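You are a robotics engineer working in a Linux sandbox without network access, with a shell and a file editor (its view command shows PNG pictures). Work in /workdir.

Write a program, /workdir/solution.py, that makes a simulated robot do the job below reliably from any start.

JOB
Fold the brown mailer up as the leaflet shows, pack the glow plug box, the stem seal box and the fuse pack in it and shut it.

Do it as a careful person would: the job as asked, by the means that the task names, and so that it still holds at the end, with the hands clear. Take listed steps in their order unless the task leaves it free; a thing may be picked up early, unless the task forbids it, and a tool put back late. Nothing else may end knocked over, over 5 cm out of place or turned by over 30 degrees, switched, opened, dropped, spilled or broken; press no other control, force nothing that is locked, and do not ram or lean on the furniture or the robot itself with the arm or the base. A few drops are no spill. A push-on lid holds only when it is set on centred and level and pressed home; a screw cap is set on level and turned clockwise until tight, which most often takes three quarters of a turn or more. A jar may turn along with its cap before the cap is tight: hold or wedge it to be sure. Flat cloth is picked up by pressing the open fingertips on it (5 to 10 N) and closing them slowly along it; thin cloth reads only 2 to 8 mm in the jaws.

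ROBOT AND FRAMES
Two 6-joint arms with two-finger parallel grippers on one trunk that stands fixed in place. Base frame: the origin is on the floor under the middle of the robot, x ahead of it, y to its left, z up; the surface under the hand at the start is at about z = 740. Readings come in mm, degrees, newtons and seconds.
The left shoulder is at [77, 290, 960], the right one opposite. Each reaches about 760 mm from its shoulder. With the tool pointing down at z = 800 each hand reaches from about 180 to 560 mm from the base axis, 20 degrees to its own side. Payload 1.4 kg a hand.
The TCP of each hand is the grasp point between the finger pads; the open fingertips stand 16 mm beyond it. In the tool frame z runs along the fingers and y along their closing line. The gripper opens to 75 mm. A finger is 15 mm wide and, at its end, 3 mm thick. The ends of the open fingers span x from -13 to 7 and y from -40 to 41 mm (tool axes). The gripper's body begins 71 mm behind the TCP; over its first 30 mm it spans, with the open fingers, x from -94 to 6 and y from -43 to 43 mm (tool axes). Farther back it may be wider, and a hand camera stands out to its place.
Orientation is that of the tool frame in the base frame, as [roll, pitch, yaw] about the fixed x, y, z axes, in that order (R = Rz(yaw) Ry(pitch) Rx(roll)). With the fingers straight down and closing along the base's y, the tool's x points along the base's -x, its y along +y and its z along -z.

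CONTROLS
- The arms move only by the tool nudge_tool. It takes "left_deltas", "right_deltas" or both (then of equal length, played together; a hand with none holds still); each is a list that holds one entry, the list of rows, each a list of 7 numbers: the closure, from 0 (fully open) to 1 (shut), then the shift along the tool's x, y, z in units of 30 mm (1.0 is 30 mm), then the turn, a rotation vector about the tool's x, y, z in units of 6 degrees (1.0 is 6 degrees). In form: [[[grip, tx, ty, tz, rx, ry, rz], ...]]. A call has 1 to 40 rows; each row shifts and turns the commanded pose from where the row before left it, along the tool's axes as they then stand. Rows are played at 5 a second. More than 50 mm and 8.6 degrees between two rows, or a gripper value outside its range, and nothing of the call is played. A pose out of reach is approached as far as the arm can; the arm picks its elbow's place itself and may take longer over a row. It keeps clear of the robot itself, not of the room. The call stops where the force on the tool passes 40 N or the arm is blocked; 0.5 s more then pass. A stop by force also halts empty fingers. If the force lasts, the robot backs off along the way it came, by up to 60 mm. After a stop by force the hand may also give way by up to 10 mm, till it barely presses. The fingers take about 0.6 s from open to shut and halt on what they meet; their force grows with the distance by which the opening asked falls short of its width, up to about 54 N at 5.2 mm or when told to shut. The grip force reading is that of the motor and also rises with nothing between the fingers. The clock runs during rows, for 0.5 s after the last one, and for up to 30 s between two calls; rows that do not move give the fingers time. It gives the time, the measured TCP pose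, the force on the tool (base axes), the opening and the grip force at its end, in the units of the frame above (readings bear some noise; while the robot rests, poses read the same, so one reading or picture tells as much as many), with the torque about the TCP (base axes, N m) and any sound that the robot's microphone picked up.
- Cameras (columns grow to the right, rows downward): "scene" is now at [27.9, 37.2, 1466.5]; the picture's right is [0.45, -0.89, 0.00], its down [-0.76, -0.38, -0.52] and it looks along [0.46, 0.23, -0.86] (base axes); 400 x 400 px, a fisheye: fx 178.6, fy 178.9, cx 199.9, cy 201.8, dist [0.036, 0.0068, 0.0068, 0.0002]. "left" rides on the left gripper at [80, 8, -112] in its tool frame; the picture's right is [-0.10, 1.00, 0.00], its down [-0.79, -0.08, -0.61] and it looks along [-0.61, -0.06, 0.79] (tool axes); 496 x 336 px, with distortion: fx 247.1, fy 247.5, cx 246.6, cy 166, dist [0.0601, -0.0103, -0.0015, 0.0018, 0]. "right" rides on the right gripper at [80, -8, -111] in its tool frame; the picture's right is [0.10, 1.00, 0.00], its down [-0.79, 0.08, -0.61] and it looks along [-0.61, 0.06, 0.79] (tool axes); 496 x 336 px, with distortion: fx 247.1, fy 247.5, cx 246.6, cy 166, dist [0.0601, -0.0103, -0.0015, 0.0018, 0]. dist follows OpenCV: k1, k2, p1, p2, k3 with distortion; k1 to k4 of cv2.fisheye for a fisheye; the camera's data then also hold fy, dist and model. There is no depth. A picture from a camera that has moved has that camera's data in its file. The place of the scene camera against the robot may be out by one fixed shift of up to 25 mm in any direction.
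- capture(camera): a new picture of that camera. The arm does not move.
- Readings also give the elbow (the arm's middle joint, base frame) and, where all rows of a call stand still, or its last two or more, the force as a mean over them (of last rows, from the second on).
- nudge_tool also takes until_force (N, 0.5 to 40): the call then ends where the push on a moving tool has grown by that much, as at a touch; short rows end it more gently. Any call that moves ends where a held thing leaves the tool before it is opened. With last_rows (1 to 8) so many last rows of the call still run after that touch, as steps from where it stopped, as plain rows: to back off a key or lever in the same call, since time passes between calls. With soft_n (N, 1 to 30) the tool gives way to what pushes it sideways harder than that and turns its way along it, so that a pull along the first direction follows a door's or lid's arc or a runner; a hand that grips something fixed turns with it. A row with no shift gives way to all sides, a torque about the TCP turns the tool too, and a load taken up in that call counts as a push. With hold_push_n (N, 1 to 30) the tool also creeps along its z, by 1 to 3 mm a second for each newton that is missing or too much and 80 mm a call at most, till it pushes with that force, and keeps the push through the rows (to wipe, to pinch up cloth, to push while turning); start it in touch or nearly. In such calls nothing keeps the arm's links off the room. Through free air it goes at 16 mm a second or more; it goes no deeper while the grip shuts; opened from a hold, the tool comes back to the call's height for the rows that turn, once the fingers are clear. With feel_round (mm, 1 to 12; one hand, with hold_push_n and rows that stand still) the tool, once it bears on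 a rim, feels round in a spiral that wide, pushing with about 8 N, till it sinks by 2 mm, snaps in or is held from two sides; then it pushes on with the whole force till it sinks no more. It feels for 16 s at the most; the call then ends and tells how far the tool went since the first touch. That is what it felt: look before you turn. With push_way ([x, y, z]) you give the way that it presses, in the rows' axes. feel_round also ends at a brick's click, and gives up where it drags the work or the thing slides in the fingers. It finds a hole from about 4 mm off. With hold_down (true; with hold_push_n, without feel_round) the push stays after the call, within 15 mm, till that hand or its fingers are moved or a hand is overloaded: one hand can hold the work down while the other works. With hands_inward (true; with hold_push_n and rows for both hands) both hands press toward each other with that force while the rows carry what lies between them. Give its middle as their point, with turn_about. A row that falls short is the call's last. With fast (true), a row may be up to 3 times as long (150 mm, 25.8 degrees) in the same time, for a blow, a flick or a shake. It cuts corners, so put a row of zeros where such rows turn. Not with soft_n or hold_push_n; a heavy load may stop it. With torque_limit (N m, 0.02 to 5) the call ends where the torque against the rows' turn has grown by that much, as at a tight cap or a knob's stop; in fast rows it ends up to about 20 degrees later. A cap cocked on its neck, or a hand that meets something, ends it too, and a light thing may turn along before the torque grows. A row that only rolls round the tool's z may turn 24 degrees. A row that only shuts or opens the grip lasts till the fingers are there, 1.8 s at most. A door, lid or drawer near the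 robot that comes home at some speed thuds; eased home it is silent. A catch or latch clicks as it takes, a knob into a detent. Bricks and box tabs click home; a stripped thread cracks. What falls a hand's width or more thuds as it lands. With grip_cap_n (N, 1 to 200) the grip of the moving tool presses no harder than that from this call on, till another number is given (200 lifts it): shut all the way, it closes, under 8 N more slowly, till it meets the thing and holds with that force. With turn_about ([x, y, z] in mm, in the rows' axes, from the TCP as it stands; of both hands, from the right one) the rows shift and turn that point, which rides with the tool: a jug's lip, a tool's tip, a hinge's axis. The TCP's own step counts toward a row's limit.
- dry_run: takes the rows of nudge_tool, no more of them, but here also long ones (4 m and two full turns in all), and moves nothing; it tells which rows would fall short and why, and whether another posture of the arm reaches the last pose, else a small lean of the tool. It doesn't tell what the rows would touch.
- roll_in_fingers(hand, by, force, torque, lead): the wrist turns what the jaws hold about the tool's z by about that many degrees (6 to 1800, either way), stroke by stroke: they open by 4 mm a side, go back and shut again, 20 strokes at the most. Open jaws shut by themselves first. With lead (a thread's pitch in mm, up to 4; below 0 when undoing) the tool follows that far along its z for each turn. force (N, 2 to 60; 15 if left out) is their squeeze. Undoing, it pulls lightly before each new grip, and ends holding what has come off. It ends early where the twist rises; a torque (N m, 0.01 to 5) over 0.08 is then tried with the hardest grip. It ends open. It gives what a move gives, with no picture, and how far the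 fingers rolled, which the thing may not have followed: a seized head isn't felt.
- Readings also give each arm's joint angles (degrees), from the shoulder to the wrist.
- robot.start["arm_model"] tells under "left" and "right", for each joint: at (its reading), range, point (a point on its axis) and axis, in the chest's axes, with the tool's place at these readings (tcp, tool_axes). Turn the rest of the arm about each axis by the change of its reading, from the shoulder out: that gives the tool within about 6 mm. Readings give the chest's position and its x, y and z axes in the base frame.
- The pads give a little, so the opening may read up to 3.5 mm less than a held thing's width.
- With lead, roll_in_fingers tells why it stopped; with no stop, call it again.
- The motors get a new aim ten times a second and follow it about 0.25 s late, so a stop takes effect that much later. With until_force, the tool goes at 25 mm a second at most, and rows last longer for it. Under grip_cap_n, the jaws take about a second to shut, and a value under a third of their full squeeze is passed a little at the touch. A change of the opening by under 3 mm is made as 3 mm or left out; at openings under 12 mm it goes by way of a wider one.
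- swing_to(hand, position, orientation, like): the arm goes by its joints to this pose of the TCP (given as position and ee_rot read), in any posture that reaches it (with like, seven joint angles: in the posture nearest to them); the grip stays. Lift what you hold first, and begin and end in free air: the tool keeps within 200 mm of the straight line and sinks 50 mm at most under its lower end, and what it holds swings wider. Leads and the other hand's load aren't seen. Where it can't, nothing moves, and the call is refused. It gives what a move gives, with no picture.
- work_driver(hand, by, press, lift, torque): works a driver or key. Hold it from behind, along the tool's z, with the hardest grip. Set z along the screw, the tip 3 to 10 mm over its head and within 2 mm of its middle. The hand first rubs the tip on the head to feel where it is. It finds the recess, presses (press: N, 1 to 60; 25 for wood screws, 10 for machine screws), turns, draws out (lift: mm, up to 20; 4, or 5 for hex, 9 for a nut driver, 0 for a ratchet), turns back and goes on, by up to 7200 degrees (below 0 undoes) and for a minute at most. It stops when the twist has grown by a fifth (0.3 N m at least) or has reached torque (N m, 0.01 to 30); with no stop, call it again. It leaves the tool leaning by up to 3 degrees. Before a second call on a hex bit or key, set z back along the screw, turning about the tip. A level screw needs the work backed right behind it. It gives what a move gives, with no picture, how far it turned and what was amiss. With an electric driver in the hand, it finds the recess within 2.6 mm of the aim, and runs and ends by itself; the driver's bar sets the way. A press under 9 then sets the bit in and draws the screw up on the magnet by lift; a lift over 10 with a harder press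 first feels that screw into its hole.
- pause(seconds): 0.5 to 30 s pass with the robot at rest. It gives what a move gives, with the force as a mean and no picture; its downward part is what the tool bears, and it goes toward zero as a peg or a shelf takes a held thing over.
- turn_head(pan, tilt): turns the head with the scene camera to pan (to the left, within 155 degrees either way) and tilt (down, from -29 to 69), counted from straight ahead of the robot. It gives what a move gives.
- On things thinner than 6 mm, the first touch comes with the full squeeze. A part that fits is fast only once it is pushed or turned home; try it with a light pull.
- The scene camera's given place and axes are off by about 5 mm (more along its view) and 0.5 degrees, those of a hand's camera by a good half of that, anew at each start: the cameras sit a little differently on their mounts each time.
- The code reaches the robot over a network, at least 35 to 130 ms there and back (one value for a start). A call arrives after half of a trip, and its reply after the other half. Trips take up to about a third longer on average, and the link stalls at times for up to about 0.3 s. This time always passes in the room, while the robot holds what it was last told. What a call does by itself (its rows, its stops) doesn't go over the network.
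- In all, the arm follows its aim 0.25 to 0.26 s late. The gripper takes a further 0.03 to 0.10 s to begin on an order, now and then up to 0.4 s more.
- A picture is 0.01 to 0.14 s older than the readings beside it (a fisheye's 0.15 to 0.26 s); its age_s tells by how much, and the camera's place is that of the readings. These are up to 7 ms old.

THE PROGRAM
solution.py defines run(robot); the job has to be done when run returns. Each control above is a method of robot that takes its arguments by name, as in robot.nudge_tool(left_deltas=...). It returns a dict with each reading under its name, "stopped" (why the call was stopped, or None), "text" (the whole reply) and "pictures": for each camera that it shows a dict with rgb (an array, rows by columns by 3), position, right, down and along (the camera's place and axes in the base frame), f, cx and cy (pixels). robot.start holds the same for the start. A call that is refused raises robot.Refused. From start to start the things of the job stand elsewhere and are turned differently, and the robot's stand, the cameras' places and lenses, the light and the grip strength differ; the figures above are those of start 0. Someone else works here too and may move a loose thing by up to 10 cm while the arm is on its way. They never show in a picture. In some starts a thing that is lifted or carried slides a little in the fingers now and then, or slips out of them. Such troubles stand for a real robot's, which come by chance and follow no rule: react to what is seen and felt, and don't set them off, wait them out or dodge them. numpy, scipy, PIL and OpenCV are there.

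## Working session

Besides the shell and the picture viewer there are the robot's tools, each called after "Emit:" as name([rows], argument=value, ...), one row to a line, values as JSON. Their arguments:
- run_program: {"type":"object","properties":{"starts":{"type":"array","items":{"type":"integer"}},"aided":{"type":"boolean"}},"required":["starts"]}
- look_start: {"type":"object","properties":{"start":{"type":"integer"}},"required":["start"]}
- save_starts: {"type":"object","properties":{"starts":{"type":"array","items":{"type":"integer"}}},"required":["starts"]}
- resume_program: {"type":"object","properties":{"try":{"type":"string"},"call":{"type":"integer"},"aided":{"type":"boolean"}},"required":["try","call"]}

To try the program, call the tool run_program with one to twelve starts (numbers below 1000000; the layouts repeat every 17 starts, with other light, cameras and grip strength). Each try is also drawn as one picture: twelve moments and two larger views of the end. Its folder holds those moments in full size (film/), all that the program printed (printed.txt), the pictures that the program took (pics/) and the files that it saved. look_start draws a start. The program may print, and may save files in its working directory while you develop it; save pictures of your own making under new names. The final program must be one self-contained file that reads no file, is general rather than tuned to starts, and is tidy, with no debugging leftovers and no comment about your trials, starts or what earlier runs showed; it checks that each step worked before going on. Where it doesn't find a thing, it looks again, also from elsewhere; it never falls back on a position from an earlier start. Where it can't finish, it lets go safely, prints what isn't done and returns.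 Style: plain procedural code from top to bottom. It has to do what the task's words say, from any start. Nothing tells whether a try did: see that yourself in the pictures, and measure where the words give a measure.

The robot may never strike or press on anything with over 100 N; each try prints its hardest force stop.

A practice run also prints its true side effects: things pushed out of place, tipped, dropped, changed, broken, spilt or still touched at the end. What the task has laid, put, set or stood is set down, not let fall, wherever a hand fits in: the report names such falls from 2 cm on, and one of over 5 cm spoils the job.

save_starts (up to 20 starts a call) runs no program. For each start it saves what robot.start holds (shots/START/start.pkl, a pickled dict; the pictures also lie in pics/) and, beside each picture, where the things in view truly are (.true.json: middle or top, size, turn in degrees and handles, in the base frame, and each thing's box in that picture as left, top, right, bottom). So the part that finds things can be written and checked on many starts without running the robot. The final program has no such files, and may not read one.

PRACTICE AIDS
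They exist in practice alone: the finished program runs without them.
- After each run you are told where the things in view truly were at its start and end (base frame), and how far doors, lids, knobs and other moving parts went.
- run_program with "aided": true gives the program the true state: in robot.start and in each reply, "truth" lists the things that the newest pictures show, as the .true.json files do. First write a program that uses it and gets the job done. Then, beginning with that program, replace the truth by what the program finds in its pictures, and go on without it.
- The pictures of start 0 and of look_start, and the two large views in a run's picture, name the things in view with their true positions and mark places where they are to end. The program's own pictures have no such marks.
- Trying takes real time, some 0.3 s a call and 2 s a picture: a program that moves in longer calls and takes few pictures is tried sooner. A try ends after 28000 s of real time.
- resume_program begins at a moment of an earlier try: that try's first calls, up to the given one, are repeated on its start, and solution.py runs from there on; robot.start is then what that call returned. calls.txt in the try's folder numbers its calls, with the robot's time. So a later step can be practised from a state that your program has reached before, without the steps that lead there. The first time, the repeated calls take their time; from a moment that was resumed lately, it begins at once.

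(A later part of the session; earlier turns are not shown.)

Emit:
run_program(starts=[901001,901004,901005,901006,901007,901010,901011,901014,918000,918002,918003,918008], aided=false)

```text
start 901001: the program ran to its end; ended at 1362 s after 771 calls; force stops 0; side effects: none; picture: runs/082_start901001/film.png
truly, at the start (base frame, mm): brown mailer middle [351.0, 146.0, 741.0], turned -94.0 degrees; glow plug box middle [550.0, 467.0, 748.0], turned 105.0 degrees; brown mailer inside top [355.0, 146.0, 743.0], turned -94.0 degrees; stem seal box middle [529.0, -115.0, 748.0], turned 175.0 degrees; fuse pack middle [372.0, -223.0, 748.0], turned -124.0 degrees; brown mailer right inner wall middle [335.0, -72.0, 741.0], turned to 0.0 degrees (shut 90.0, open 0.0); brown mailer right wall top middle [338.0, -33.0, 741.0], turned to 0.0 degrees (shut 90.0, open 0.0); brown mailer right outer wall middle [341.0, 6.0, 741.0], turned to -0.0 degrees (shut 90.0, open 0.0); brown mailer right front ear middle [246.0, 26.0, 741.0], turned to -0.0 degrees (shut 90.0, open 0.0); brown mailer right back ear middle [439.0, 12.0, 741.0], turned to 0.0 degrees (shut 90.0, open 0.0); brown mailer front wall middle [254.0, 153.0, 741.0], turned to 0.0 degrees (shut 90.0, open 0.0); brown mailer left front ear middle [264.0, 280.0, 741.0], turned to -0.0 degrees (shut 90.0, open 0.0); brown mailer left outer wall middle [362.0, 286.0, 741.0], turned to 0.0 degrees (shut 90.0, open 0.0); brown mailer back wall middle [449.0, 139.0, 741.0], turned to -0.0 degrees (shut 90.0, open 0.0); brown mailer left wall top middle [365.0, 325.0, 741.0], turned to 0.0 degrees (shut 90.0, open 0.0); brown mailer right lid wing middle [537.0, 13.0, 741.0], turned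 to 0.0 degrees (shut 90.0, open 0.0)
truly, at the end (base frame, mm): brown mailer middle [424.0, 17.0, 741.0], turned -92.0 degrees; glow plug box middle [429.0, 6.0, 768.0], turned 86.0 degrees; stem seal box middle [426.0, 40.0, 751.0], turned 178.0 degrees; fuse pack middle [423.0, -23.0, 751.0], turned 178.0 degrees; brown mailer left wall top middle [427.0, 117.0, 815.0], turned to 88.5 degrees (shut 90.0, open 0.0)
truly, parts that move: brown mailer right inner wall turns from 90 (shut) to 0 (open) degrees: 0 at the start, 0 to 112.7 on the way, 87.5 at the end; brown mailer right wall top turns from 90 (shut) to 0 (open) degrees: 0 at the start, -0.1 to 99.6 on the way, 91.9 at the end; brown mailer right outer wall turns from 90 (shut) to 0 (open) degrees: -0 at the start, -0 to 90.4 on the way, 89.6 at the end; brown mailer right front ear turns from 90 (shut) to 0 (open) degrees: -0 at the start, -3.9 to 165.8 on the way, 89.6 at the end; brown mailer right back ear turns from 90 (shut) to 0 (open) degrees: 0 at the start, 0 to 172 on the way, 89.6 at the end; brown mailer front wall turns from 90 (shut) to 0 (open) degrees: 0 at the start, -0.2 to 123.7 on the way, 89.3 at the end; brown mailer left front ear turns from 90 (shut) to 0 (open) degrees: -0 at the start, -0 to 164.6 on the way, 89.5 at the end; brown mailer left outer wall turns from 90 (shut) to 0 (open) degrees: 0 at the start, -1 to 90.3 on the way, 89.6 at the end
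The mailer is folded, packed and shut.

start 901004: the program ran to its end; ended at 1298 s after 688 calls; force stops 0; side effects: none; picture: runs/082_start901004/film.png
truly, at the start (base frame, mm): brown mailer middle [512.0, -132.0, 741.0], turned 34.0 degrees; glow plug box middle [556.0, 367.0, 748.0], turned -16.0 degrees; brown mailer inside top [510.0, -128.0, 743.0], turned 34.0 degrees; stem seal box middle [446.0, -417.0, 748.0], turned 22.0 degrees; fuse pack middle [646.0, -327.0, 748.0], turned -59.0 degrees; brown mailer left inner wall middle [331.0, -254.0, 741.0], turned to 0.0 degrees (shut 90.0, open 0.0); brown mailer left wall top middle [363.0, -232.0, 741.0], turned to 0.0 degrees (shut 90.0, open 0.0); brown mailer left outer wall middle [396.0, -210.0, 741.0], turned to -0.0 degrees (shut 90.0, open 0.0); brown mailer left back ear middle [352.0, -123.0, 741.0], turned to 0.0 degrees (shut 90.0, open 0.0); brown mailer left front ear middle [461.0, -283.0, 741.0], turned to -0.0 degrees (shut 90.0, open 0.0); brown mailer tuck flap middle [351.0, 106.0, 741.0], turned to -0.0 degrees (shut 90.0, open 0.0); brown mailer left lid wing middle [304.0, -37.0, 741.0], turned to 0.0 degrees (shut 90.0, open 0.0); brown mailer lid middle [403.0, 30.0, 741.0], turned to -0.0 degrees (shut 90.0, open 0.0); brown mailer back wall middle [457.0, -50.0, 741.0], turned to -0.0 degrees (shut 90.0, open 0.0); brown mailer front wall middle [567.0, -213.0, 741.0], turned to 0.0 degrees (shut 90.0, open 0.0); brown mailer right lid wing middle [502.0, 97.0, 741.0], turned to 0.0 degrees (shut 90.0, open 0.0)
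truly, at the end (base frame, mm): brown mailer middle [423.0, 18.0, 741.0], turned -94.0 degrees; glow plug box middle [423.0, 10.0, 768.0], turned -95.0 degrees; stem seal box middle [421.0, 42.0, 751.0], turned -3.0 degrees; fuse pack middle [418.0, -19.0, 751.0], turned -3.0 degrees; brown mailer left wall top middle [430.0, 118.0, 815.0], turned to 88.6 degrees (shut 90.0, open 0.0)
truly, parts that move: brown mailer left inner wall turns from 90 (shut) to 0 (open) degrees: 0 at the start, 0 to 111.8 on the way, 90.8 at the end; brown mailer left wall top turns from 90 (shut) to 0 (open) degrees: 0 at the start, -0.1 to 99.7 on the way, 88.6 at the end; brown mailer left outer wall turns from 90 (shut) to 0 (open) degrees: -0 at the start, -1.6 to 90.3 on the way, 89.6 at the end; brown mailer left back ear turns from 90 (shut) to 0 (open) degrees: 0 at the start, -0.7 to 163.6 on the way, 89.6 at the end; brown mailer left front ear turns from 90 (shut) to 0 (open) degrees: -0 at the start, -0 to 165.7 on the way, 89.5 at the end; brown mailer tuck flap turns from 90 (shut) to 0 (open) degrees: -0 at the start, -0 to 111 on the way, 88.1 at the end; brown mailer left lid wing turns from 90 (shut) to 0 (open) degrees: 0 at the start, -1.5 to 172 on the way, 93.1 at the end; brown mailer lid turns from 90 (shut) to 0 (open) degrees: -0 at the start, -1.4 to 91.5 on the way, 91.5 at the end
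The mailer is folded, packed and shut.

start 901005: the program ran to its end; ended at 1291 s after 688 calls; force stops 0; side effects: none; picture: runs/082_start901005/film.png
truly, at the start (base frame, mm): brown mailer middle [423.0, -171.0, 741.0], turned -32.0 degrees; glow plug box middle [373.0, 376.0, 748.0], turned 1.0 degrees; brown mailer inside top [425.0, -168.0, 743.0], turned -32.0 degrees; stem seal box middle [334.0, -398.0, 748.0], turned 159.0 degrees; fuse pack middle [448.0, -514.0, 748.0], turned 59.0 degrees; brown mailer left back ear middle [366.0, -22.0, 741.0], turned to 0.0 degrees (shut 90.0, open 0.0); brown mailer left inner wall middle [237.0, -56.0, 741.0], turned to 0.0 degrees (shut 90.0, open 0.0); brown mailer left wall top middle [270.0, -77.0, 741.0], turned to 0.0 degrees (shut 90.0, open 0.0); brown mailer left outer wall middle [304.0, -98.0, 741.0], turned to 0.0 degrees (shut 90.0, open 0.0); brown mailer left lid wing middle [424.0, 57.0, 741.0], turned to 0.0 degrees (shut 90.0, open 0.0); brown mailer left front ear middle [264.0, -186.0, 741.0], turned to -0.0 degrees (shut 90.0, open 0.0); brown mailer front wall middle [372.0, -254.0, 741.0], turned to 0.0 degrees (shut 90.0, open 0.0); brown mailer back wall middle [475.0, -88.0, 741.0], turned to -0.0 degrees (shut 90.0, open 0.0); brown mailer lid middle [526.0, -6.0, 741.0], turned to -0.0 degrees (shut 90.0, open 0.0); brown mailer right front ear middle [481.0, -321.0, 741.0], turned to -0.0 degrees (shut 90.0, open 0.0); brown mailer tuck flap middle [575.0, 73.0, 741.0], turned to -0.0 degrees (shut 90.0, open 0.0)
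truly, at the end (base frame, mm): brown mailer middle [420.0, 12.0, 741.0], turned -91.0 degrees; glow plug box middle [425.0, 4.0, 768.0], turned -93.0 degrees; stem seal box middle [418.0, 36.0, 751.0], turned 179.0 degrees; fuse pack middle [419.0, -26.0, 751.0], turned 0.0 degrees
truly, parts that move: brown mailer left back ear turns from 90 (shut) to 0 (open) degrees: 0 at the start, -0.5 to 167.1 on the way, 89.6 at the end; brown mailer left inner wall turns from 90 (shut) to 0 (open) degrees: 0 at the start, 0 to 111.5 on the way, 87.9 at the end; brown mailer left wall top turns from 90 (shut) to 0 (open) degrees: 0 at the start, -0.1 to 99.3 on the way, 91.5 at the end; brown mailer left outer wall turns from 90 (shut) to 0 (open) degrees: 0 at the start, -1.1 to 90.3 on the way, 89.6 at the end; brown mailer left lid wing turns from 90 (shut) to 0 (open) degrees: 0 at the start, -2.4 to 172 on the way, 92.2 at the end; brown mailer left front ear turns from 90 (shut) to 0 (open) degrees: -0 at the start, -0 to 165.3 on the way, 89.5 at the end; brown mailer front wall turns from 90 (shut) to 0 (open) degrees: 0 at the start, -0.5 to 123.2 on the way, 89.4 at the end; brown mailer back wall turns from 90 (shut) to 0 (open) degrees: -0 at the start, -0.1 to 133.1 on the way, 90.7 at the end
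The mailer is folded, packed and shut.

start 901006: the program ran to its end; ended at 1264 s after 675 calls; force stops 0; side effects: none; picture: runs/082_start901006/film.png
truly, at the start (base frame, mm): brown mailer middle [364.0, -122.0, 741.0], turned -83.0 degrees; glow plug box middle [528.0, 219.0, 748.0], turned 97.0 degrees; brown mailer inside top [368.0, -121.0, 743.0], turned -83.0 degrees; stem seal box middle [613.0, -378.0, 748.0], turned 62.0 degrees; fuse pack middle [425.0, -463.0, 748.0], turned 177.0 degrees; brown mailer left front ear middle [252.0, -7.0, 741.0], turned to -0.0 degrees (shut 90.0, open 0.0); brown mailer left wall top middle [342.0, 57.0, 741.0], turned to 0.0 degrees (shut 90.0, open 0.0); brown mailer left outer wall middle [347.0, 17.0, 741.0], turned to 0.0 degrees (shut 90.0, open 0.0); brown mailer left inner wall middle [337.0, 96.0, 741.0], turned to 0.0 degrees (shut 90.0, open 0.0); brown mailer left back ear middle [444.0, 17.0, 741.0], turned to 0.0 degrees (shut 90.0, open 0.0); brown mailer front wall middle [267.0, -134.0, 741.0], turned to 0.0 degrees (shut 90.0, open 0.0); brown mailer right front ear middle [283.0, -260.0, 741.0], turned to 0.0 degrees (shut 90.0, open 0.0); brown mailer right outer wall middle [381.0, -261.0, 741.0], turned to 0.0 degrees (shut 90.0, open 0.0); brown mailer right wall top middle [386.0, -300.0, 741.0], turned to 0.0 degrees (shut 90.0, open 0.0); brown mailer right inner wall middle [390.0, -339.0, 741.0], turned to 0.0 degrees (shut 90.0, open 0.0); brown mailer back wall middle [461.0, -110.0, 741.0], turned to -0.0 degrees (shut 90.0, open 0.0)
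truly, at the end (base frame, mm): brown mailer middle [425.0, 15.0, 741.0], turned -93.0 degrees; glow plug box middle [427.0, 5.0, 768.0], turned 86.0 degrees; stem seal box middle [427.0, 42.0, 751.0], turned -3.0 degrees; fuse pack middle [422.0, -23.0, 751.0], turned 177.0 degrees; brown mailer left wall top middle [430.0, 115.0, 814.0], turned to 90.4 degrees (shut 90.0, open 0.0)
truly, parts that move: brown mailer left front ear turns from 90 (shut) to 0 (open) degrees: -0 at the start, -0 to 165.2 on the way, 89.5 at the end; brown mailer left wall top turns from 90 (shut) to 0 (open) degrees: 0 at the start, -0.1 to 99.7 on the way, 90.4 at the end; brown mailer left outer wall turns from 90 (shut) to 0 (open) degrees: 0 at the start, -1 to 90.3 on the way, 89.6 at the end; brown mailer left inner wall turns from 90 (shut) to 0 (open) degrees: 0 at the start, 0 to 111.5 on the way, 89.1 at the end; brown mailer left back ear turns from 90 (shut) to 0 (open) degrees: 0 at the start, -0.7 to 166.6 on the way, 89.6 at the end; brown mailer front wall turns from 90 (shut) to 0 (open) degrees: 0 at the start, -0.1 to 124.3 on the way, 89.4 at the end; brown mailer right front ear turns from 90 (shut) to 0 (open) degrees: 0 at the start, -3.7 to 164.5 on the way, 89.5 at the end; brown mailer right outer wall turns from 90 (shut) to 0 (open) degrees: 0 at the start, -4.3 to 90.4 on the way, 89.6 at the end
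The mailer is folded, packed and shut.

start 901007: the program ran to its end; ended at 1296 s after 677 calls; force stops 0; side effects: none; picture: runs/082_start901007/film.png
truly, at the start (base frame, mm): brown mailer middle [347.0, 171.0, 741.0], turned -99.0 degrees; glow plug box middle [288.0, 499.0, 748.0], turned -134.0 degrees; brown mailer inside top [351.0, 171.0, 743.0], turned -99.0 degrees; stem seal box middle [424.0, -156.0, 748.0], turned 95.0 degrees; fuse pack middle [237.0, -204.0, 748.0], turned -105.0 degrees; brown mailer right wall top middle [317.0, -6.0, 741.0], turned to 0.0 degrees (shut 90.0, open 0.0); brown mailer right inner wall middle [311.0, -45.0, 741.0], turned to 0.0 degrees (shut 90.0, open 0.0); brown mailer right outer wall middle [324.0, 33.0, 741.0], turned to -0.0 degrees (shut 90.0, open 0.0); brown mailer right front ear middle [231.0, 61.0, 741.0], turned to -0.0 degrees (shut 90.0, open 0.0); brown mailer right back ear middle [421.0, 29.0, 741.0], turned to 0.0 degrees (shut 90.0, open 0.0); brown mailer left front ear middle [273.0, 313.0, 741.0], turned to -0.0 degrees (shut 90.0, open 0.0); brown mailer front wall middle [251.0, 187.0, 741.0], turned to 0.0 degrees (shut 90.0, open 0.0); brown mailer left outer wall middle [370.0, 309.0, 741.0], turned to 0.0 degrees (shut 90.0, open 0.0); brown mailer left wall top middle [377.0, 349.0, 741.0], turned to 0.0 degrees (shut 90.0, open 0.0); brown mailer back wall middle [444.0, 155.0, 741.0], turned to -0.0 degrees (shut 90.0, open 0.0); brown mailer left inner wall middle [383.0, 387.0, 741.0], turned to 0.0 degrees (shut 90.0, open 0.0)
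truly, at the end (base frame, mm): brown mailer middle [424.0, 12.0, 741.0], turned -92.0 degrees; glow plug box middle [426.0, 6.0, 768.0], turned 87.0 degrees; stem seal box middle [422.0, 37.0, 751.0], turned -1.0 degrees; fuse pack middle [421.0, -25.0, 751.0], turned 178.0 degrees; brown mailer left wall top middle [427.0, 112.0, 814.0], turned to 91.4 degrees (shut 90.0, open 0.0)
truly, parts that move: brown mailer right wall top turns from 90 (shut) to 0 (open) degrees: 0 at the start, -0.1 to 98.8 on the way, 90.2 at the end; brown mailer right inner wall turns from 90 (shut) to 0 (open) degrees: 0 at the start, 0 to 112.2 on the way, 89.2 at the end; brown mailer right outer wall turns from 90 (shut) to 0 (open) degrees: -0 at the start, -0 to 90.4 on the way, 89.6 at the end; brown mailer right front ear turns from 90 (shut) to 0 (open) degrees: -0 at the start, -4.4 to 165.4 on the way, 89.5 at the end; brown mailer right back ear turns from 90 (shut) to 0 (open) degrees: 0 at the start, 0 to 172 on the way, 89.6 at the end; brown mailer left front ear turns from 90 (shut) to 0 (open) degrees: -0 at the start, -0 to 164.9 on the way, 89.5 at the end; brown mailer front wall turns from 90 (shut) to 0 (open) degrees: 0 at the start, -0.5 to 125.6 on the way, 89.4 at the end; brown mailer left outer wall turns from 90 (shut) to 0 (open) degrees: 0 at the start, -0.9 to 90.3 on the way, 89.6 at the end
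The mailer is folded, packed and shut.

start 901010: the program ran to its end; ended at 1404 s after 732 calls; force stops 0; side effects: none; picture: runs/082_start901010/film.png
truly, at the start (base frame, mm): brown mailer middle [370.0, -74.0, 741.0], turned 48.0 degrees; glow plug box middle [315.0, 425.0, 748.0], turned 154.0 degrees; brown mailer inside top [367.0, -71.0, 743.0], turned 48.0 degrees; stem seal box middle [257.0, -389.0, 748.0], turned 24.0 degrees; fuse pack middle [392.0, -339.0, 748.0], turned -46.0 degrees; brown mailer lid middle [226.0, 56.0, 741.0], turned to -0.0 degrees (shut 90.0, open 0.0); brown mailer back wall middle [297.0, -8.0, 741.0], turned to -0.0 degrees (shut 90.0, open 0.0); brown mailer right lid wing middle [306.0, 145.0, 741.0], turned to 0.0 degrees (shut 90.0, open 0.0); brown mailer right back ear middle [384.0, 85.0, 741.0], turned to 0.0 degrees (shut 90.0, open 0.0); brown mailer tuck flap middle [157.0, 119.0, 741.0], turned to -0.0 degrees (shut 90.0, open 0.0); brown mailer left lid wing middle [145.0, -32.0, 741.0], turned to 0.0 degrees (shut 90.0, open 0.0); brown mailer left front ear middle [356.0, -234.0, 741.0], turned to -0.0 degrees (shut 90.0, open 0.0); brown mailer left back ear middle [213.0, -104.0, 741.0], turned to 0.0 degrees (shut 90.0, open 0.0); brown mailer left outer wall middle [276.0, -178.0, 741.0], turned to 0.0 degrees (shut 90.0, open 0.0); brown mailer left wall top middle [249.0, -208.0, 741.0], turned to 0.0 degrees (shut 90.0, open 0.0); brown mailer left inner wall middle [223.0, -237.0, 741.0], turned to 0.0 degrees (shut 90.0, open 0.0)
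truly, at the end (base frame, mm): brown mailer middle [420.0, 14.0, 741.0], turned -93.0 degrees; glow plug box middle [423.0, 3.0, 768.0], turned 87.0 degrees; stem seal box middle [419.0, 39.0, 751.0], turned -2.0 degrees; fuse pack middle [417.0, -24.0, 751.0], turned -3.0 degrees; brown mailer left wall top middle [425.0, 114.0, 815.0], turned to 89.1 degrees (shut 90.0, open 0.0)
truly, parts that move: brown mailer lid turns from 90 (shut) to 0 (open) degrees: -0 at the start, -3.6 to 91.5 on the way, 91.5 at the end; brown mailer back wall turns from 90 (shut) to 0 (open) degrees: -0 at the start, -0 to 134.1 on the way, 90.7 at the end; brown mailer right lid wing turns from 90 (shut) to 0 (open) degrees: 0 at the start, -0.9 to 172 on the way, 91.7 at the end; brown mailer right back ear turns from 90 (shut) to 0 (open) degrees: 0 at the start, 0 to 171.9 on the way, 89.6 at the end; brown mailer tuck flap turns from 90 (shut) to 0 (open) degrees: -0 at the start, -0 to 114 on the way, 88.1 at the end; brown mailer left lid wing turns from 90 (shut) to 0 (open) degrees: 0 at the start, -5.8 to 172 on the way, 91.7 at the end; brown mailer left front ear turns from 90 (shut) to 0 (open) degrees: -0 at the start, -0 to 166.2 on the way, 89.5 at the end; brown mailer left back ear turns from 90 (shut) to 0 (open) degrees: 0 at the start, -0.7 to 170.5 on the way, 89.6 at the end
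The mailer is folded, packed and shut.

start 901011: the program ran to its end; ended at 1316 s after 708 calls; force stops 0; side effects: none; picture: runs/082_start901011/film.png
truly, at the start (base frame, mm): brown mailer middle [442.0, -40.0, 741.0], turned -110.0 degrees; glow plug box middle [430.0, 303.0, 748.0], turned 161.0 degrees; brown mailer inside top [445.0, -42.0, 743.0], turned -110.0 degrees; stem seal box middle [295.0, -435.0, 748.0], turned 1.0 degrees; fuse pack middle [420.0, -378.0, 748.0], turned 25.0 degrees; brown mailer right inner wall middle [365.0, -246.0, 741.0], turned to 0.0 degrees (shut 90.0, open 0.0); brown mailer right wall top middle [379.0, -209.0, 741.0], turned to 0.0 degrees (shut 90.0, open 0.0); brown mailer right outer wall middle [393.0, -172.0, 741.0], turned to 0.0 degrees (shut 90.0, open 0.0); brown mailer right back ear middle [488.0, -194.0, 741.0], turned to 0.0 degrees (shut 90.0, open 0.0); brown mailer right front ear middle [306.0, -126.0, 741.0], turned to -0.0 degrees (shut 90.0, open 0.0); brown mailer right lid wing middle [582.0, -220.0, 741.0], turned to 0.0 degrees (shut 90.0, open 0.0); brown mailer back wall middle [534.0, -75.0, 741.0], turned to -0.0 degrees (shut 90.0, open 0.0); brown mailer front wall middle [350.0, -6.0, 741.0], turned to 0.0 degrees (shut 90.0, open 0.0); brown mailer lid middle [624.0, -108.0, 741.0], turned to -0.0 degrees (shut 90.0, open 0.0); brown mailer left front ear middle [396.0, 113.0, 741.0], turned to -0.0 degrees (shut 90.0, open 0.0); brown mailer left inner wall middle [518.0, 165.0, 741.0], turned to 0.0 degrees (shut 90.0, open 0.0)
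truly, at the end (base frame, mm): brown mailer middle [419.0, 9.0, 741.0], turned -92.0 degrees; glow plug box middle [423.0, 9.0, 768.0], turned 87.0 degrees; stem seal box middle [415.0, 37.0, 751.0], turned -1.0 degrees; fuse pack middle [412.0, -26.0, 751.0], turned -1.0 degrees; brown mailer left wall top middle [422.0, 109.0, 814.0], turned to 91.0 degrees (shut 90.0, open 0.0)
truly, parts that move: brown mailer right inner wall turns from 90 (shut) to 0 (open) degrees: 0 at the start, 0 to 112.1 on the way, 89.8 at the end; brown mailer right wall top turns from 90 (shut) to 0 (open) degrees: 0 at the start, -0.1 to 99.2 on the way, 89.6 at the end; brown mailer right outer wall turns from 90 (shut) to 0 (open) degrees: 0 at the start, -4 to 90.4 on the way, 89.6 at the end; brown mailer right back ear turns from 90 (shut) to 0 (open) degrees: 0 at the start, 0 to 172 on the way, 89.6 at the end; brown mailer right front ear turns from 90 (shut) to 0 (open) degrees: -0 at the start, -3.9 to 165.2 on the way, 89.5 at the end; brown mailer right lid wing turns from 90 (shut) to 0 (open) degrees: 0 at the start, -0.9 to 172 on the way, 93.1 at the end; brown mailer back wall turns from 90 (shut) to 0 (open) degrees: -0 at the start, -0 to 132.9 on the way, 90.7 at the end; brown mailer front wall turns from 90 (shut) to 0 (open) degrees: 0 at the start, -0.3 to 124.2 on the way, 89.3 at the end
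The mailer is folded, packed and shut.

start 901014: the program ran to its end; ended at 1290 s after 708 calls; force stops 0; side effects: none; picture: runs/082_start901014/film.png
truly, at the start (base frame, mm): brown mailer middle [352.0, 90.0, 741.0], turned -130.0 degrees; glow plug box middle [408.0, 364.0, 748.0], turned -72.0 degrees; brown mailer inside top [355.0, 88.0, 743.0], turned -130.0 degrees; stem seal box middle [298.0, -200.0, 748.0], turned 104.0 degrees; fuse pack middle [433.0, -377.0, 748.0], turned 91.0 degrees; brown mailer right back ear middle [344.0, -70.0, 741.0], turned to 0.0 degrees (shut 90.0, open 0.0); brown mailer right wall top middle [236.0, -48.0, 741.0], turned to 0.0 degrees (shut 90.0, open 0.0); brown mailer right inner wall middle [211.0, -78.0, 741.0], turned to 0.0 degrees (shut 90.0, open 0.0); brown mailer right lid wing middle [424.0, -126.0, 741.0], turned to 0.0 degrees (shut 90.0, open 0.0); brown mailer right outer wall middle [262.0, -17.0, 741.0], turned to 0.0 degrees (shut 90.0, open 0.0); brown mailer front wall middle [277.0, 153.0, 741.0], turned to 0.0 degrees (shut 90.0, open 0.0); brown mailer right front ear middle [196.0, 54.0, 741.0], turned to -0.0 degrees (shut 90.0, open 0.0); brown mailer back wall middle [427.0, 27.0, 741.0], turned to -0.0 degrees (shut 90.0, open 0.0); brown mailer lid middle [501.0, -35.0, 741.0], turned to -0.0 degrees (shut 90.0, open 0.0); brown mailer left front ear middle [359.0, 250.0, 741.0], turned to -0.0 degrees (shut 90.0, open 0.0); brown mailer tuck flap middle [572.0, -94.0, 741.0], turned to -0.0 degrees (shut 90.0, open 0.0)
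truly, at the end (base frame, mm): brown mailer middle [424.0, 8.0, 741.0], turned -91.0 degrees; glow plug box middle [425.0, 2.0, 768.0], turned -92.0 degrees; stem seal box middle [421.0, 35.0, 751.0], turned -1.0 degrees; fuse pack middle [421.0, -28.0, 751.0], turned 179.0 degrees; brown mailer left wall top middle [426.0, 108.0, 814.0], turned to 90.5 degrees (shut 90.0, open 0.0)
truly, parts that move: brown mailer right back ear turns from 90 (shut) to 0 (open) degrees: 0 at the start, 0 to 172 on the way, 89.6 at the end; brown mailer right wall top turns from 90 (shut) to 0 (open) degrees: 0 at the start, -0.1 to 99.4 on the way, 89.6 at the end; brown mailer right inner wall turns from 90 (shut) to 0 (open) degrees: 0 at the start, 0 to 112.4 on the way, 89.8 at the end; brown mailer right lid wing turns from 90 (shut) to 0 (open) degrees: 0 at the start, -0.8 to 172 on the way, 93.2 at the end; brown mailer right outer wall turns from 90 (shut) to 0 (open) degrees: 0 at the start, 0 to 90.4 on the way, 89.6 at the end; brown mailer front wall turns from 90 (shut) to 0 (open) degrees: 0 at the start, -0.4 to 124.9 on the way, 89.3 at the end; brown mailer right front ear turns from 90 (shut) to 0 (open) degrees: -0 at the start, -4.1 to 165.5 on the way, 89.5 at the end; brown mailer back wall turns from 90 (shut) to 0 (open) degrees: -0 at the start, -0 to 134.2 on the way, 90.7 at the end
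The mailer is folded, packed and shut.

start 918000: the program ran to its end; ended at 1192 s after 635 calls; force stops 0; side effects: none; picture: runs/082_start918000/film.png
truly, at the start (base frame, mm): brown mailer middle [425.0, 25.0, 741.0], turned -102.0 degrees; glow plug box middle [462.0, 378.0, 748.0], turned -87.0 degrees; brown mailer inside top [428.0, 24.0, 743.0], turned -102.0 degrees; stem seal box middle [365.0, -343.0, 748.0], turned 170.0 degrees; fuse pack middle [514.0, -360.0, 748.0], turned 35.0 degrees; brown mailer right inner wall middle [380.0, -190.0, 741.0], turned to 0.0 degrees (shut 90.0, open 0.0); brown mailer right wall top middle [388.0, -151.0, 741.0], turned to 0.0 degrees (shut 90.0, open 0.0); brown mailer left front ear middle [356.0, 170.0, 741.0], turned to -0.0 degrees (shut 90.0, open 0.0); brown mailer front wall middle [329.0, 45.0, 741.0], turned to 0.0 degrees (shut 90.0, open 0.0); brown mailer right outer wall middle [396.0, -112.0, 741.0], turned to 0.0 degrees (shut 90.0, open 0.0); brown mailer right front ear middle [304.0, -80.0, 741.0], turned to -0.0 degrees (shut 90.0, open 0.0); brown mailer left outer wall middle [453.0, 162.0, 741.0], turned to 0.0 degrees (shut 90.0, open 0.0); brown mailer right back ear middle [493.0, -120.0, 741.0], turned to 0.0 degrees (shut 90.0, open 0.0); brown mailer left wall top middle [461.0, 201.0, 741.0], turned to 0.0 degrees (shut 90.0, open 0.0); brown mailer left inner wall middle [469.0, 239.0, 741.0], turned to 0.0 degrees (shut 90.0, open 0.0); brown mailer left back ear middle [545.0, 130.0, 741.0], turned to 0.0 degrees (shut 90.0, open 0.0)
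truly, at the end (base frame, mm): brown mailer middle [422.0, 12.0, 741.0], turned -93.0 degrees; glow plug box middle [424.0, 3.0, 768.0], turned 85.0 degrees; stem seal box middle [419.0, 37.0, 751.0], turned 177.0 degrees; fuse pack middle [416.0, -26.0, 751.0], turned -3.0 degrees; brown mailer left wall top middle [428.0, 112.0, 814.0], turned to 91.6 degrees (shut 90.0, open 0.0)
truly, parts that move: brown mailer right inner wall turns from 90 (shut) to 0 (open) degrees: 0 at the start, 0 to 111.8 on the way, 89 at the end; brown mailer right wall top turns from 90 (shut) to 0 (open) degrees: 0 at the start, -0.1 to 99.2 on the way, 90.4 at the end; brown mailer left front ear turns from 90 (shut) to 0 (open) degrees: -0 at the start, -0 to 165.4 on the way, 89.6 at the end; brown mailer front wall turns from 90 (shut) to 0 (open) degrees: 0 at the start, -0.2 to 125.7 on the way, 89.4 at the end; brown mailer right outer wall turns from 90 (shut) to 0 (open) degrees: 0 at the start, 0 to 90.4 on the way, 89.6 at the end; brown mailer right front ear turns from 90 (shut) to 0 (open) degrees: -0 at the start, -4.5 to 165.1 on the way, 89.6 at the end; brown mailer left outer wall turns from 90 (shut) to 0 (open) degrees: 0 at the start, -0.8 to 90.3 on the way, 89.6 at the end; brown mailer right back ear turns from 90 (shut) to 0 (open) degrees: 0 at the start, 0 to 172 on the way, 89.6 at the end
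The mailer is folded, packed and shut.

start 918002: the program ran to its end; ended at 1306 s after 722 calls; force stops 0; side effects: none; picture: runs/082_start918002/film.png
truly, at the start (base frame, mm): brown mailer middle [395.0, 63.0, 741.0], turned -83.0 degrees; glow plug box middle [376.0, 465.0, 748.0], turned 153.0 degrees; brown mailer inside top [399.0, 63.0, 743.0], turned -83.0 degrees; stem seal box middle [296.0, -296.0, 748.0], turned -100.0 degrees; fuse pack middle [577.0, -160.0, 748.0], turned 160.0 degrees; brown mailer right front ear middle [314.0, -75.0, 741.0], turned to -0.0 degrees (shut 90.0, open 0.0); brown mailer right wall top middle [416.0, -116.0, 741.0], turned to 0.0 degrees (shut 90.0, open 0.0); brown mailer right outer wall middle [411.0, -76.0, 741.0], turned to -0.0 degrees (shut 90.0, open 0.0); brown mailer right inner wall middle [420.0, -155.0, 741.0], turned to 0.0 degrees (shut 90.0, open 0.0); brown mailer left front ear middle [284.0, 178.0, 741.0], turned to -0.0 degrees (shut 90.0, open 0.0); brown mailer front wall middle [298.0, 51.0, 741.0], turned to 0.0 degrees (shut 90.0, open 0.0); brown mailer left outer wall middle [378.0, 202.0, 741.0], turned to 0.0 degrees (shut 90.0, open 0.0); brown mailer left wall top middle [374.0, 241.0, 741.0], turned to 0.0 degrees (shut 90.0, open 0.0); brown mailer right back ear middle [506.0, -53.0, 741.0], turned to 0.0 degrees (shut 90.0, open 0.0); brown mailer left inner wall middle [369.0, 280.0, 741.0], turned to 0.0 degrees (shut 90.0, open 0.0); brown mailer left back ear middle [476.0, 201.0, 741.0], turned to 0.0 degrees (shut 90.0, open 0.0)
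truly, at the end (base frame, mm): brown mailer middle [425.0, 16.0, 741.0], turned -91.0 degrees; glow plug box middle [427.0, 6.0, 768.0], turned 87.0 degrees; stem seal box middle [424.0, 43.0, 751.0], turned 178.0 degrees; fuse pack middle [420.0, -21.0, 751.0], turned 179.0 degrees; brown mailer left wall top middle [427.0, 116.0, 814.0], turned to 90.8 degrees (shut 90.0, open 0.0)
truly, parts that move: brown mailer right front ear turns from 90 (shut) to 0 (open) degrees: -0 at the start, -3.6 to 164.9 on the way, 89.5 at the end; brown mailer right wall top turns from 90 (shut) to 0 (open) degrees: 0 at the start, -0.1 to 99.4 on the way, 90.3 at the end; brown mailer right outer wall turns from 90 (shut) to 0 (open) degrees: -0 at the start, -0 to 90.4 on the way, 89.6 at the end; brown mailer right inner wall turns from 90 (shut) to 0 (open) degrees: 0 at the start, 0 to 111.4 on the way, 89.1 at the end; brown mailer left front ear turns from 90 (shut) to 0 (open) degrees: -0 at the start, -0 to 165 on the way, 89.5 at the end; brown mailer front wall turns from 90 (shut) to 0 (open) degrees: 0 at the start, -0.2 to 123.8 on the way, 89.4 at the end; brown mailer left outer wall turns from 90 (shut) to 0 (open) degrees: 0 at the start, -1.2 to 90.3 on the way, 89.6 at the end; brown mailer left wall top turns from 90 (shut) to 0 (open) degrees: 0 at the start, -0.1 to 99.7 on the way, 90.8 at the end
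The mailer is folded, packed and shut.

start 918003: the program ran to its end; ended at 1355 s after 731 calls; force stops 0; side effects: none; picture: runs/082_start918003/film.png
truly, at the start (base frame, mm): brown mailer middle [396.0, 10.0, 741.0], turned 49.0 degrees; glow plug box middle [449.0, 433.0, 748.0], turned -152.0 degrees; brown mailer inside top [393.0, 13.0, 743.0], turned 49.0 degrees; stem seal box middle [400.0, -398.0, 748.0], turned -130.0 degrees; fuse pack middle [609.0, -204.0, 748.0], turned -109.0 degrees; brown mailer back wall middle [322.0, 74.0, 741.0], turned to -0.0 degrees (shut 90.0, open 0.0); brown mailer lid middle [249.0, 137.0, 741.0], turned to -0.0 degrees (shut 90.0, open 0.0); brown mailer right back ear middle [406.0, 170.0, 741.0], turned to 0.0 degrees (shut 90.0, open 0.0); brown mailer right lid wing middle [327.0, 228.0, 741.0], turned to 0.0 degrees (shut 90.0, open 0.0); brown mailer left wall top middle [279.0, -126.0, 741.0], turned to 0.0 degrees (shut 90.0, open 0.0); brown mailer left inner wall middle [253.0, -156.0, 741.0], turned to 0.0 degrees (shut 90.0, open 0.0); brown mailer left outer wall middle [305.0, -96.0, 741.0], turned to 0.0 degrees (shut 90.0, open 0.0); brown mailer left back ear middle [240.0, -23.0, 741.0], turned to 0.0 degrees (shut 90.0, open 0.0); brown mailer left lid wing middle [171.0, 47.0, 741.0], turned to 0.0 degrees (shut 90.0, open 0.0); brown mailer left front ear middle [386.0, -149.0, 741.0], turned to -0.0 degrees (shut 90.0, open 0.0); brown mailer right outer wall middle [487.0, 116.0, 741.0], turned to -0.0 degrees (shut 90.0, open 0.0)
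truly, at the end (base frame, mm): brown mailer middle [421.0, 12.0, 741.0], turned -91.0 degrees; glow plug box middle [427.0, 9.0, 768.0], turned 88.0 degrees; stem seal box middle [420.0, 39.0, 751.0], turned 179.0 degrees; fuse pack middle [419.0, -23.0, 751.0], turned 179.0 degrees; brown mailer left wall top middle [423.0, 112.0, 814.0], turned to 92.2 degrees (shut 90.0, open 0.0)
truly, parts that move: brown mailer back wall turns from 90 (shut) to 0 (open) degrees: -0 at the start, -0.1 to 132.9 on the way, 90.7 at the end; brown mailer lid turns from 90 (shut) to 0 (open) degrees: -0 at the start, -2.2 to 91.5 on the way, 91.5 at the end; brown mailer right back ear turns from 90 (shut) to 0 (open) degrees: 0 at the start, 0 to 172 on the way, 89.6 at the end; brown mailer right lid wing turns from 90 (shut) to 0 (open) degrees: 0 at the start, -1.1 to 172 on the way, 91.4 at the end; brown mailer left wall top turns from 90 (shut) to 0 (open) degrees: 0 at the start, -0.3 to 98.4 on the way, 92.2 at the end; brown mailer left inner wall turns from 90 (shut) to 0 (open) degrees: 0 at the start, -0.1 to 99.6 on the way, 87.2 at the end; brown mailer left outer wall turns from 90 (shut) to 0 (open) degrees: 0 at the start, -1 to 90.3 on the way, 89.6 at the end; brown mailer left back ear turns from 90 (shut) to 0 (open) degrees: 0 at the start, -0.3 to 164 on the way, 89.6 at the end
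The mailer is folded, packed and shut.

start 918008: the program ran to its end; ended at 1255 s after 691 calls; force stops 0; side effects: none; picture: runs/082_start918008/film.png
truly, at the start (base frame, mm): brown mailer middle [378.0, 36.0, 741.0], turned -103.0 degrees; glow plug box middle [445.0, 345.0, 748.0], turned -122.0 degrees; brown mailer inside top [382.0, 36.0, 743.0], turned -103.0 degrees; stem seal box middle [462.0, -306.0, 748.0], turned 48.0 degrees; fuse pack middle [590.0, -376.0, 748.0], turned -101.0 degrees; brown mailer right inner wall middle [328.0, -177.0, 741.0], turned to 0.0 degrees (shut 90.0, open 0.0); brown mailer right wall top middle [337.0, -139.0, 741.0], turned to 0.0 degrees (shut 90.0, open 0.0); brown mailer front wall middle [283.0, 59.0, 741.0], turned to 0.0 degrees (shut 90.0, open 0.0); brown mailer right outer wall middle [346.0, -100.0, 741.0], turned to 0.0 degrees (shut 90.0, open 0.0); brown mailer left front ear middle [313.0, 183.0, 741.0], turned to -0.0 degrees (shut 90.0, open 0.0); brown mailer right back ear middle [443.0, -110.0, 741.0], turned to 0.0 degrees (shut 90.0, open 0.0); brown mailer left outer wall middle [410.0, 173.0, 741.0], turned to 0.0 degrees (shut 90.0, open 0.0); brown mailer right front ear middle [255.0, -66.0, 741.0], turned to -0.0 degrees (shut 90.0, open 0.0); brown mailer left wall top middle [419.0, 212.0, 741.0], turned to 0.0 degrees (shut 90.0, open 0.0); brown mailer back wall middle [474.0, 14.0, 741.0], turned to -0.0 degrees (shut 90.0, open 0.0); brown mailer left back ear middle [501.0, 139.0, 741.0], turned to 0.0 degrees (shut 90.0, open 0.0)
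truly, at the end (base frame, mm): brown mailer middle [426.0, 13.0, 741.0], turned -92.0 degrees; glow plug box middle [427.0, 8.0, 768.0], turned 88.0 degrees; stem seal box middle [424.0, 40.0, 751.0], turned -1.0 degrees; fuse pack middle [426.0, -23.0, 751.0], turned -2.0 degrees
truly, parts that move: brown mailer right inner wall turns from 90 (shut) to 0 (open) degrees: 0 at the start, 0 to 112.2 on the way, 89.2 at the end; brown mailer right wall top turns from 90 (shut) to 0 (open) degrees: 0 at the start, -0.1 to 99 on the way, 90.2 at the end; brown mailer front wall turns from 90 (shut) to 0 (open) degrees: 0 at the start, -0.2 to 125.9 on the way, 89.4 at the end; brown mailer right outer wall turns from 90 (shut) to 0 (open) degrees: 0 at the start, 0 to 90.4 on the way, 89.6 at the end; brown mailer left front ear turns from 90 (shut) to 0 (open) degrees: -0 at the start, -0 to 164.7 on the way, 89.6 at the end; brown mailer right back ear turns from 90 (shut) to 0 (open) degrees: 0 at the start, 0 to 172 on the way, 89.6 at the end; brown mailer left outer wall turns from 90 (shut) to 0 (open) degrees: 0 at the start, -1.5 to 90.3 on the way, 89.6 at the end; brown mailer right front ear turns from 90 (shut) to 0 (open) degrees: -0 at the start, -3.7 to 164.7 on the way, 89.5 at the end
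The mailer is folded, packed and shut.
```

```bash
cd /workdir && python3 dev/ends.py 082; cat dev/ends.py; cmp solution.py bak/final_082.py && echo same
```

```text
"""ends.py NNN : last picture that the program took in each try (right hand, over the mailer) + last film frame"""
import sys,glob
from PIL import Image,ImageDraw
D=sorted(glob.glob(f'/workdir/runs/{sys.argv[1]}_start*'));W,H=400,271;cols=4
M=Image.new('RGB',(W*cols,H*((len(D)+cols-1)//cols)))
for i,d in enumerate(D):
    p=sorted(glob.glob(d+'/pics/*.png'),key=lambda f:int(f.split('/')[-1].split('_')[0]))[-1]
    im=Image.open(p).convert('RGB').resize((W,H));ImageDraw.Draw(im).text((4,4),d.split('start')[-1]+' '+p.split('/')[-1],fill=(255,255,0))
    M.paste(im,(i%cols*W,i//cols*H))
M.save('/workdir/tmp/ends.png')
M=Image.new('RGB',(320*4,320*((len(D)+3)//4)))
for i,d in enumerate(D):
    im=Image.open(sorted(glob.glob(d+'/film/*.png'))[-1]).convert('RGB');w,h=im.size
    im=im.crop((w//2-w//5,h//2-h//5,w//2+w//5,h//2+h//5)).resize((320,320),Image.LANCZOS);ImageDraw.Draw(im).text((4,4),d.split('start')[-1],fill=(255,255,0))
    M.paste(im,(i%4*320,i//4*320))
M.save('/workdir/tmp/ends2.png')
same
```

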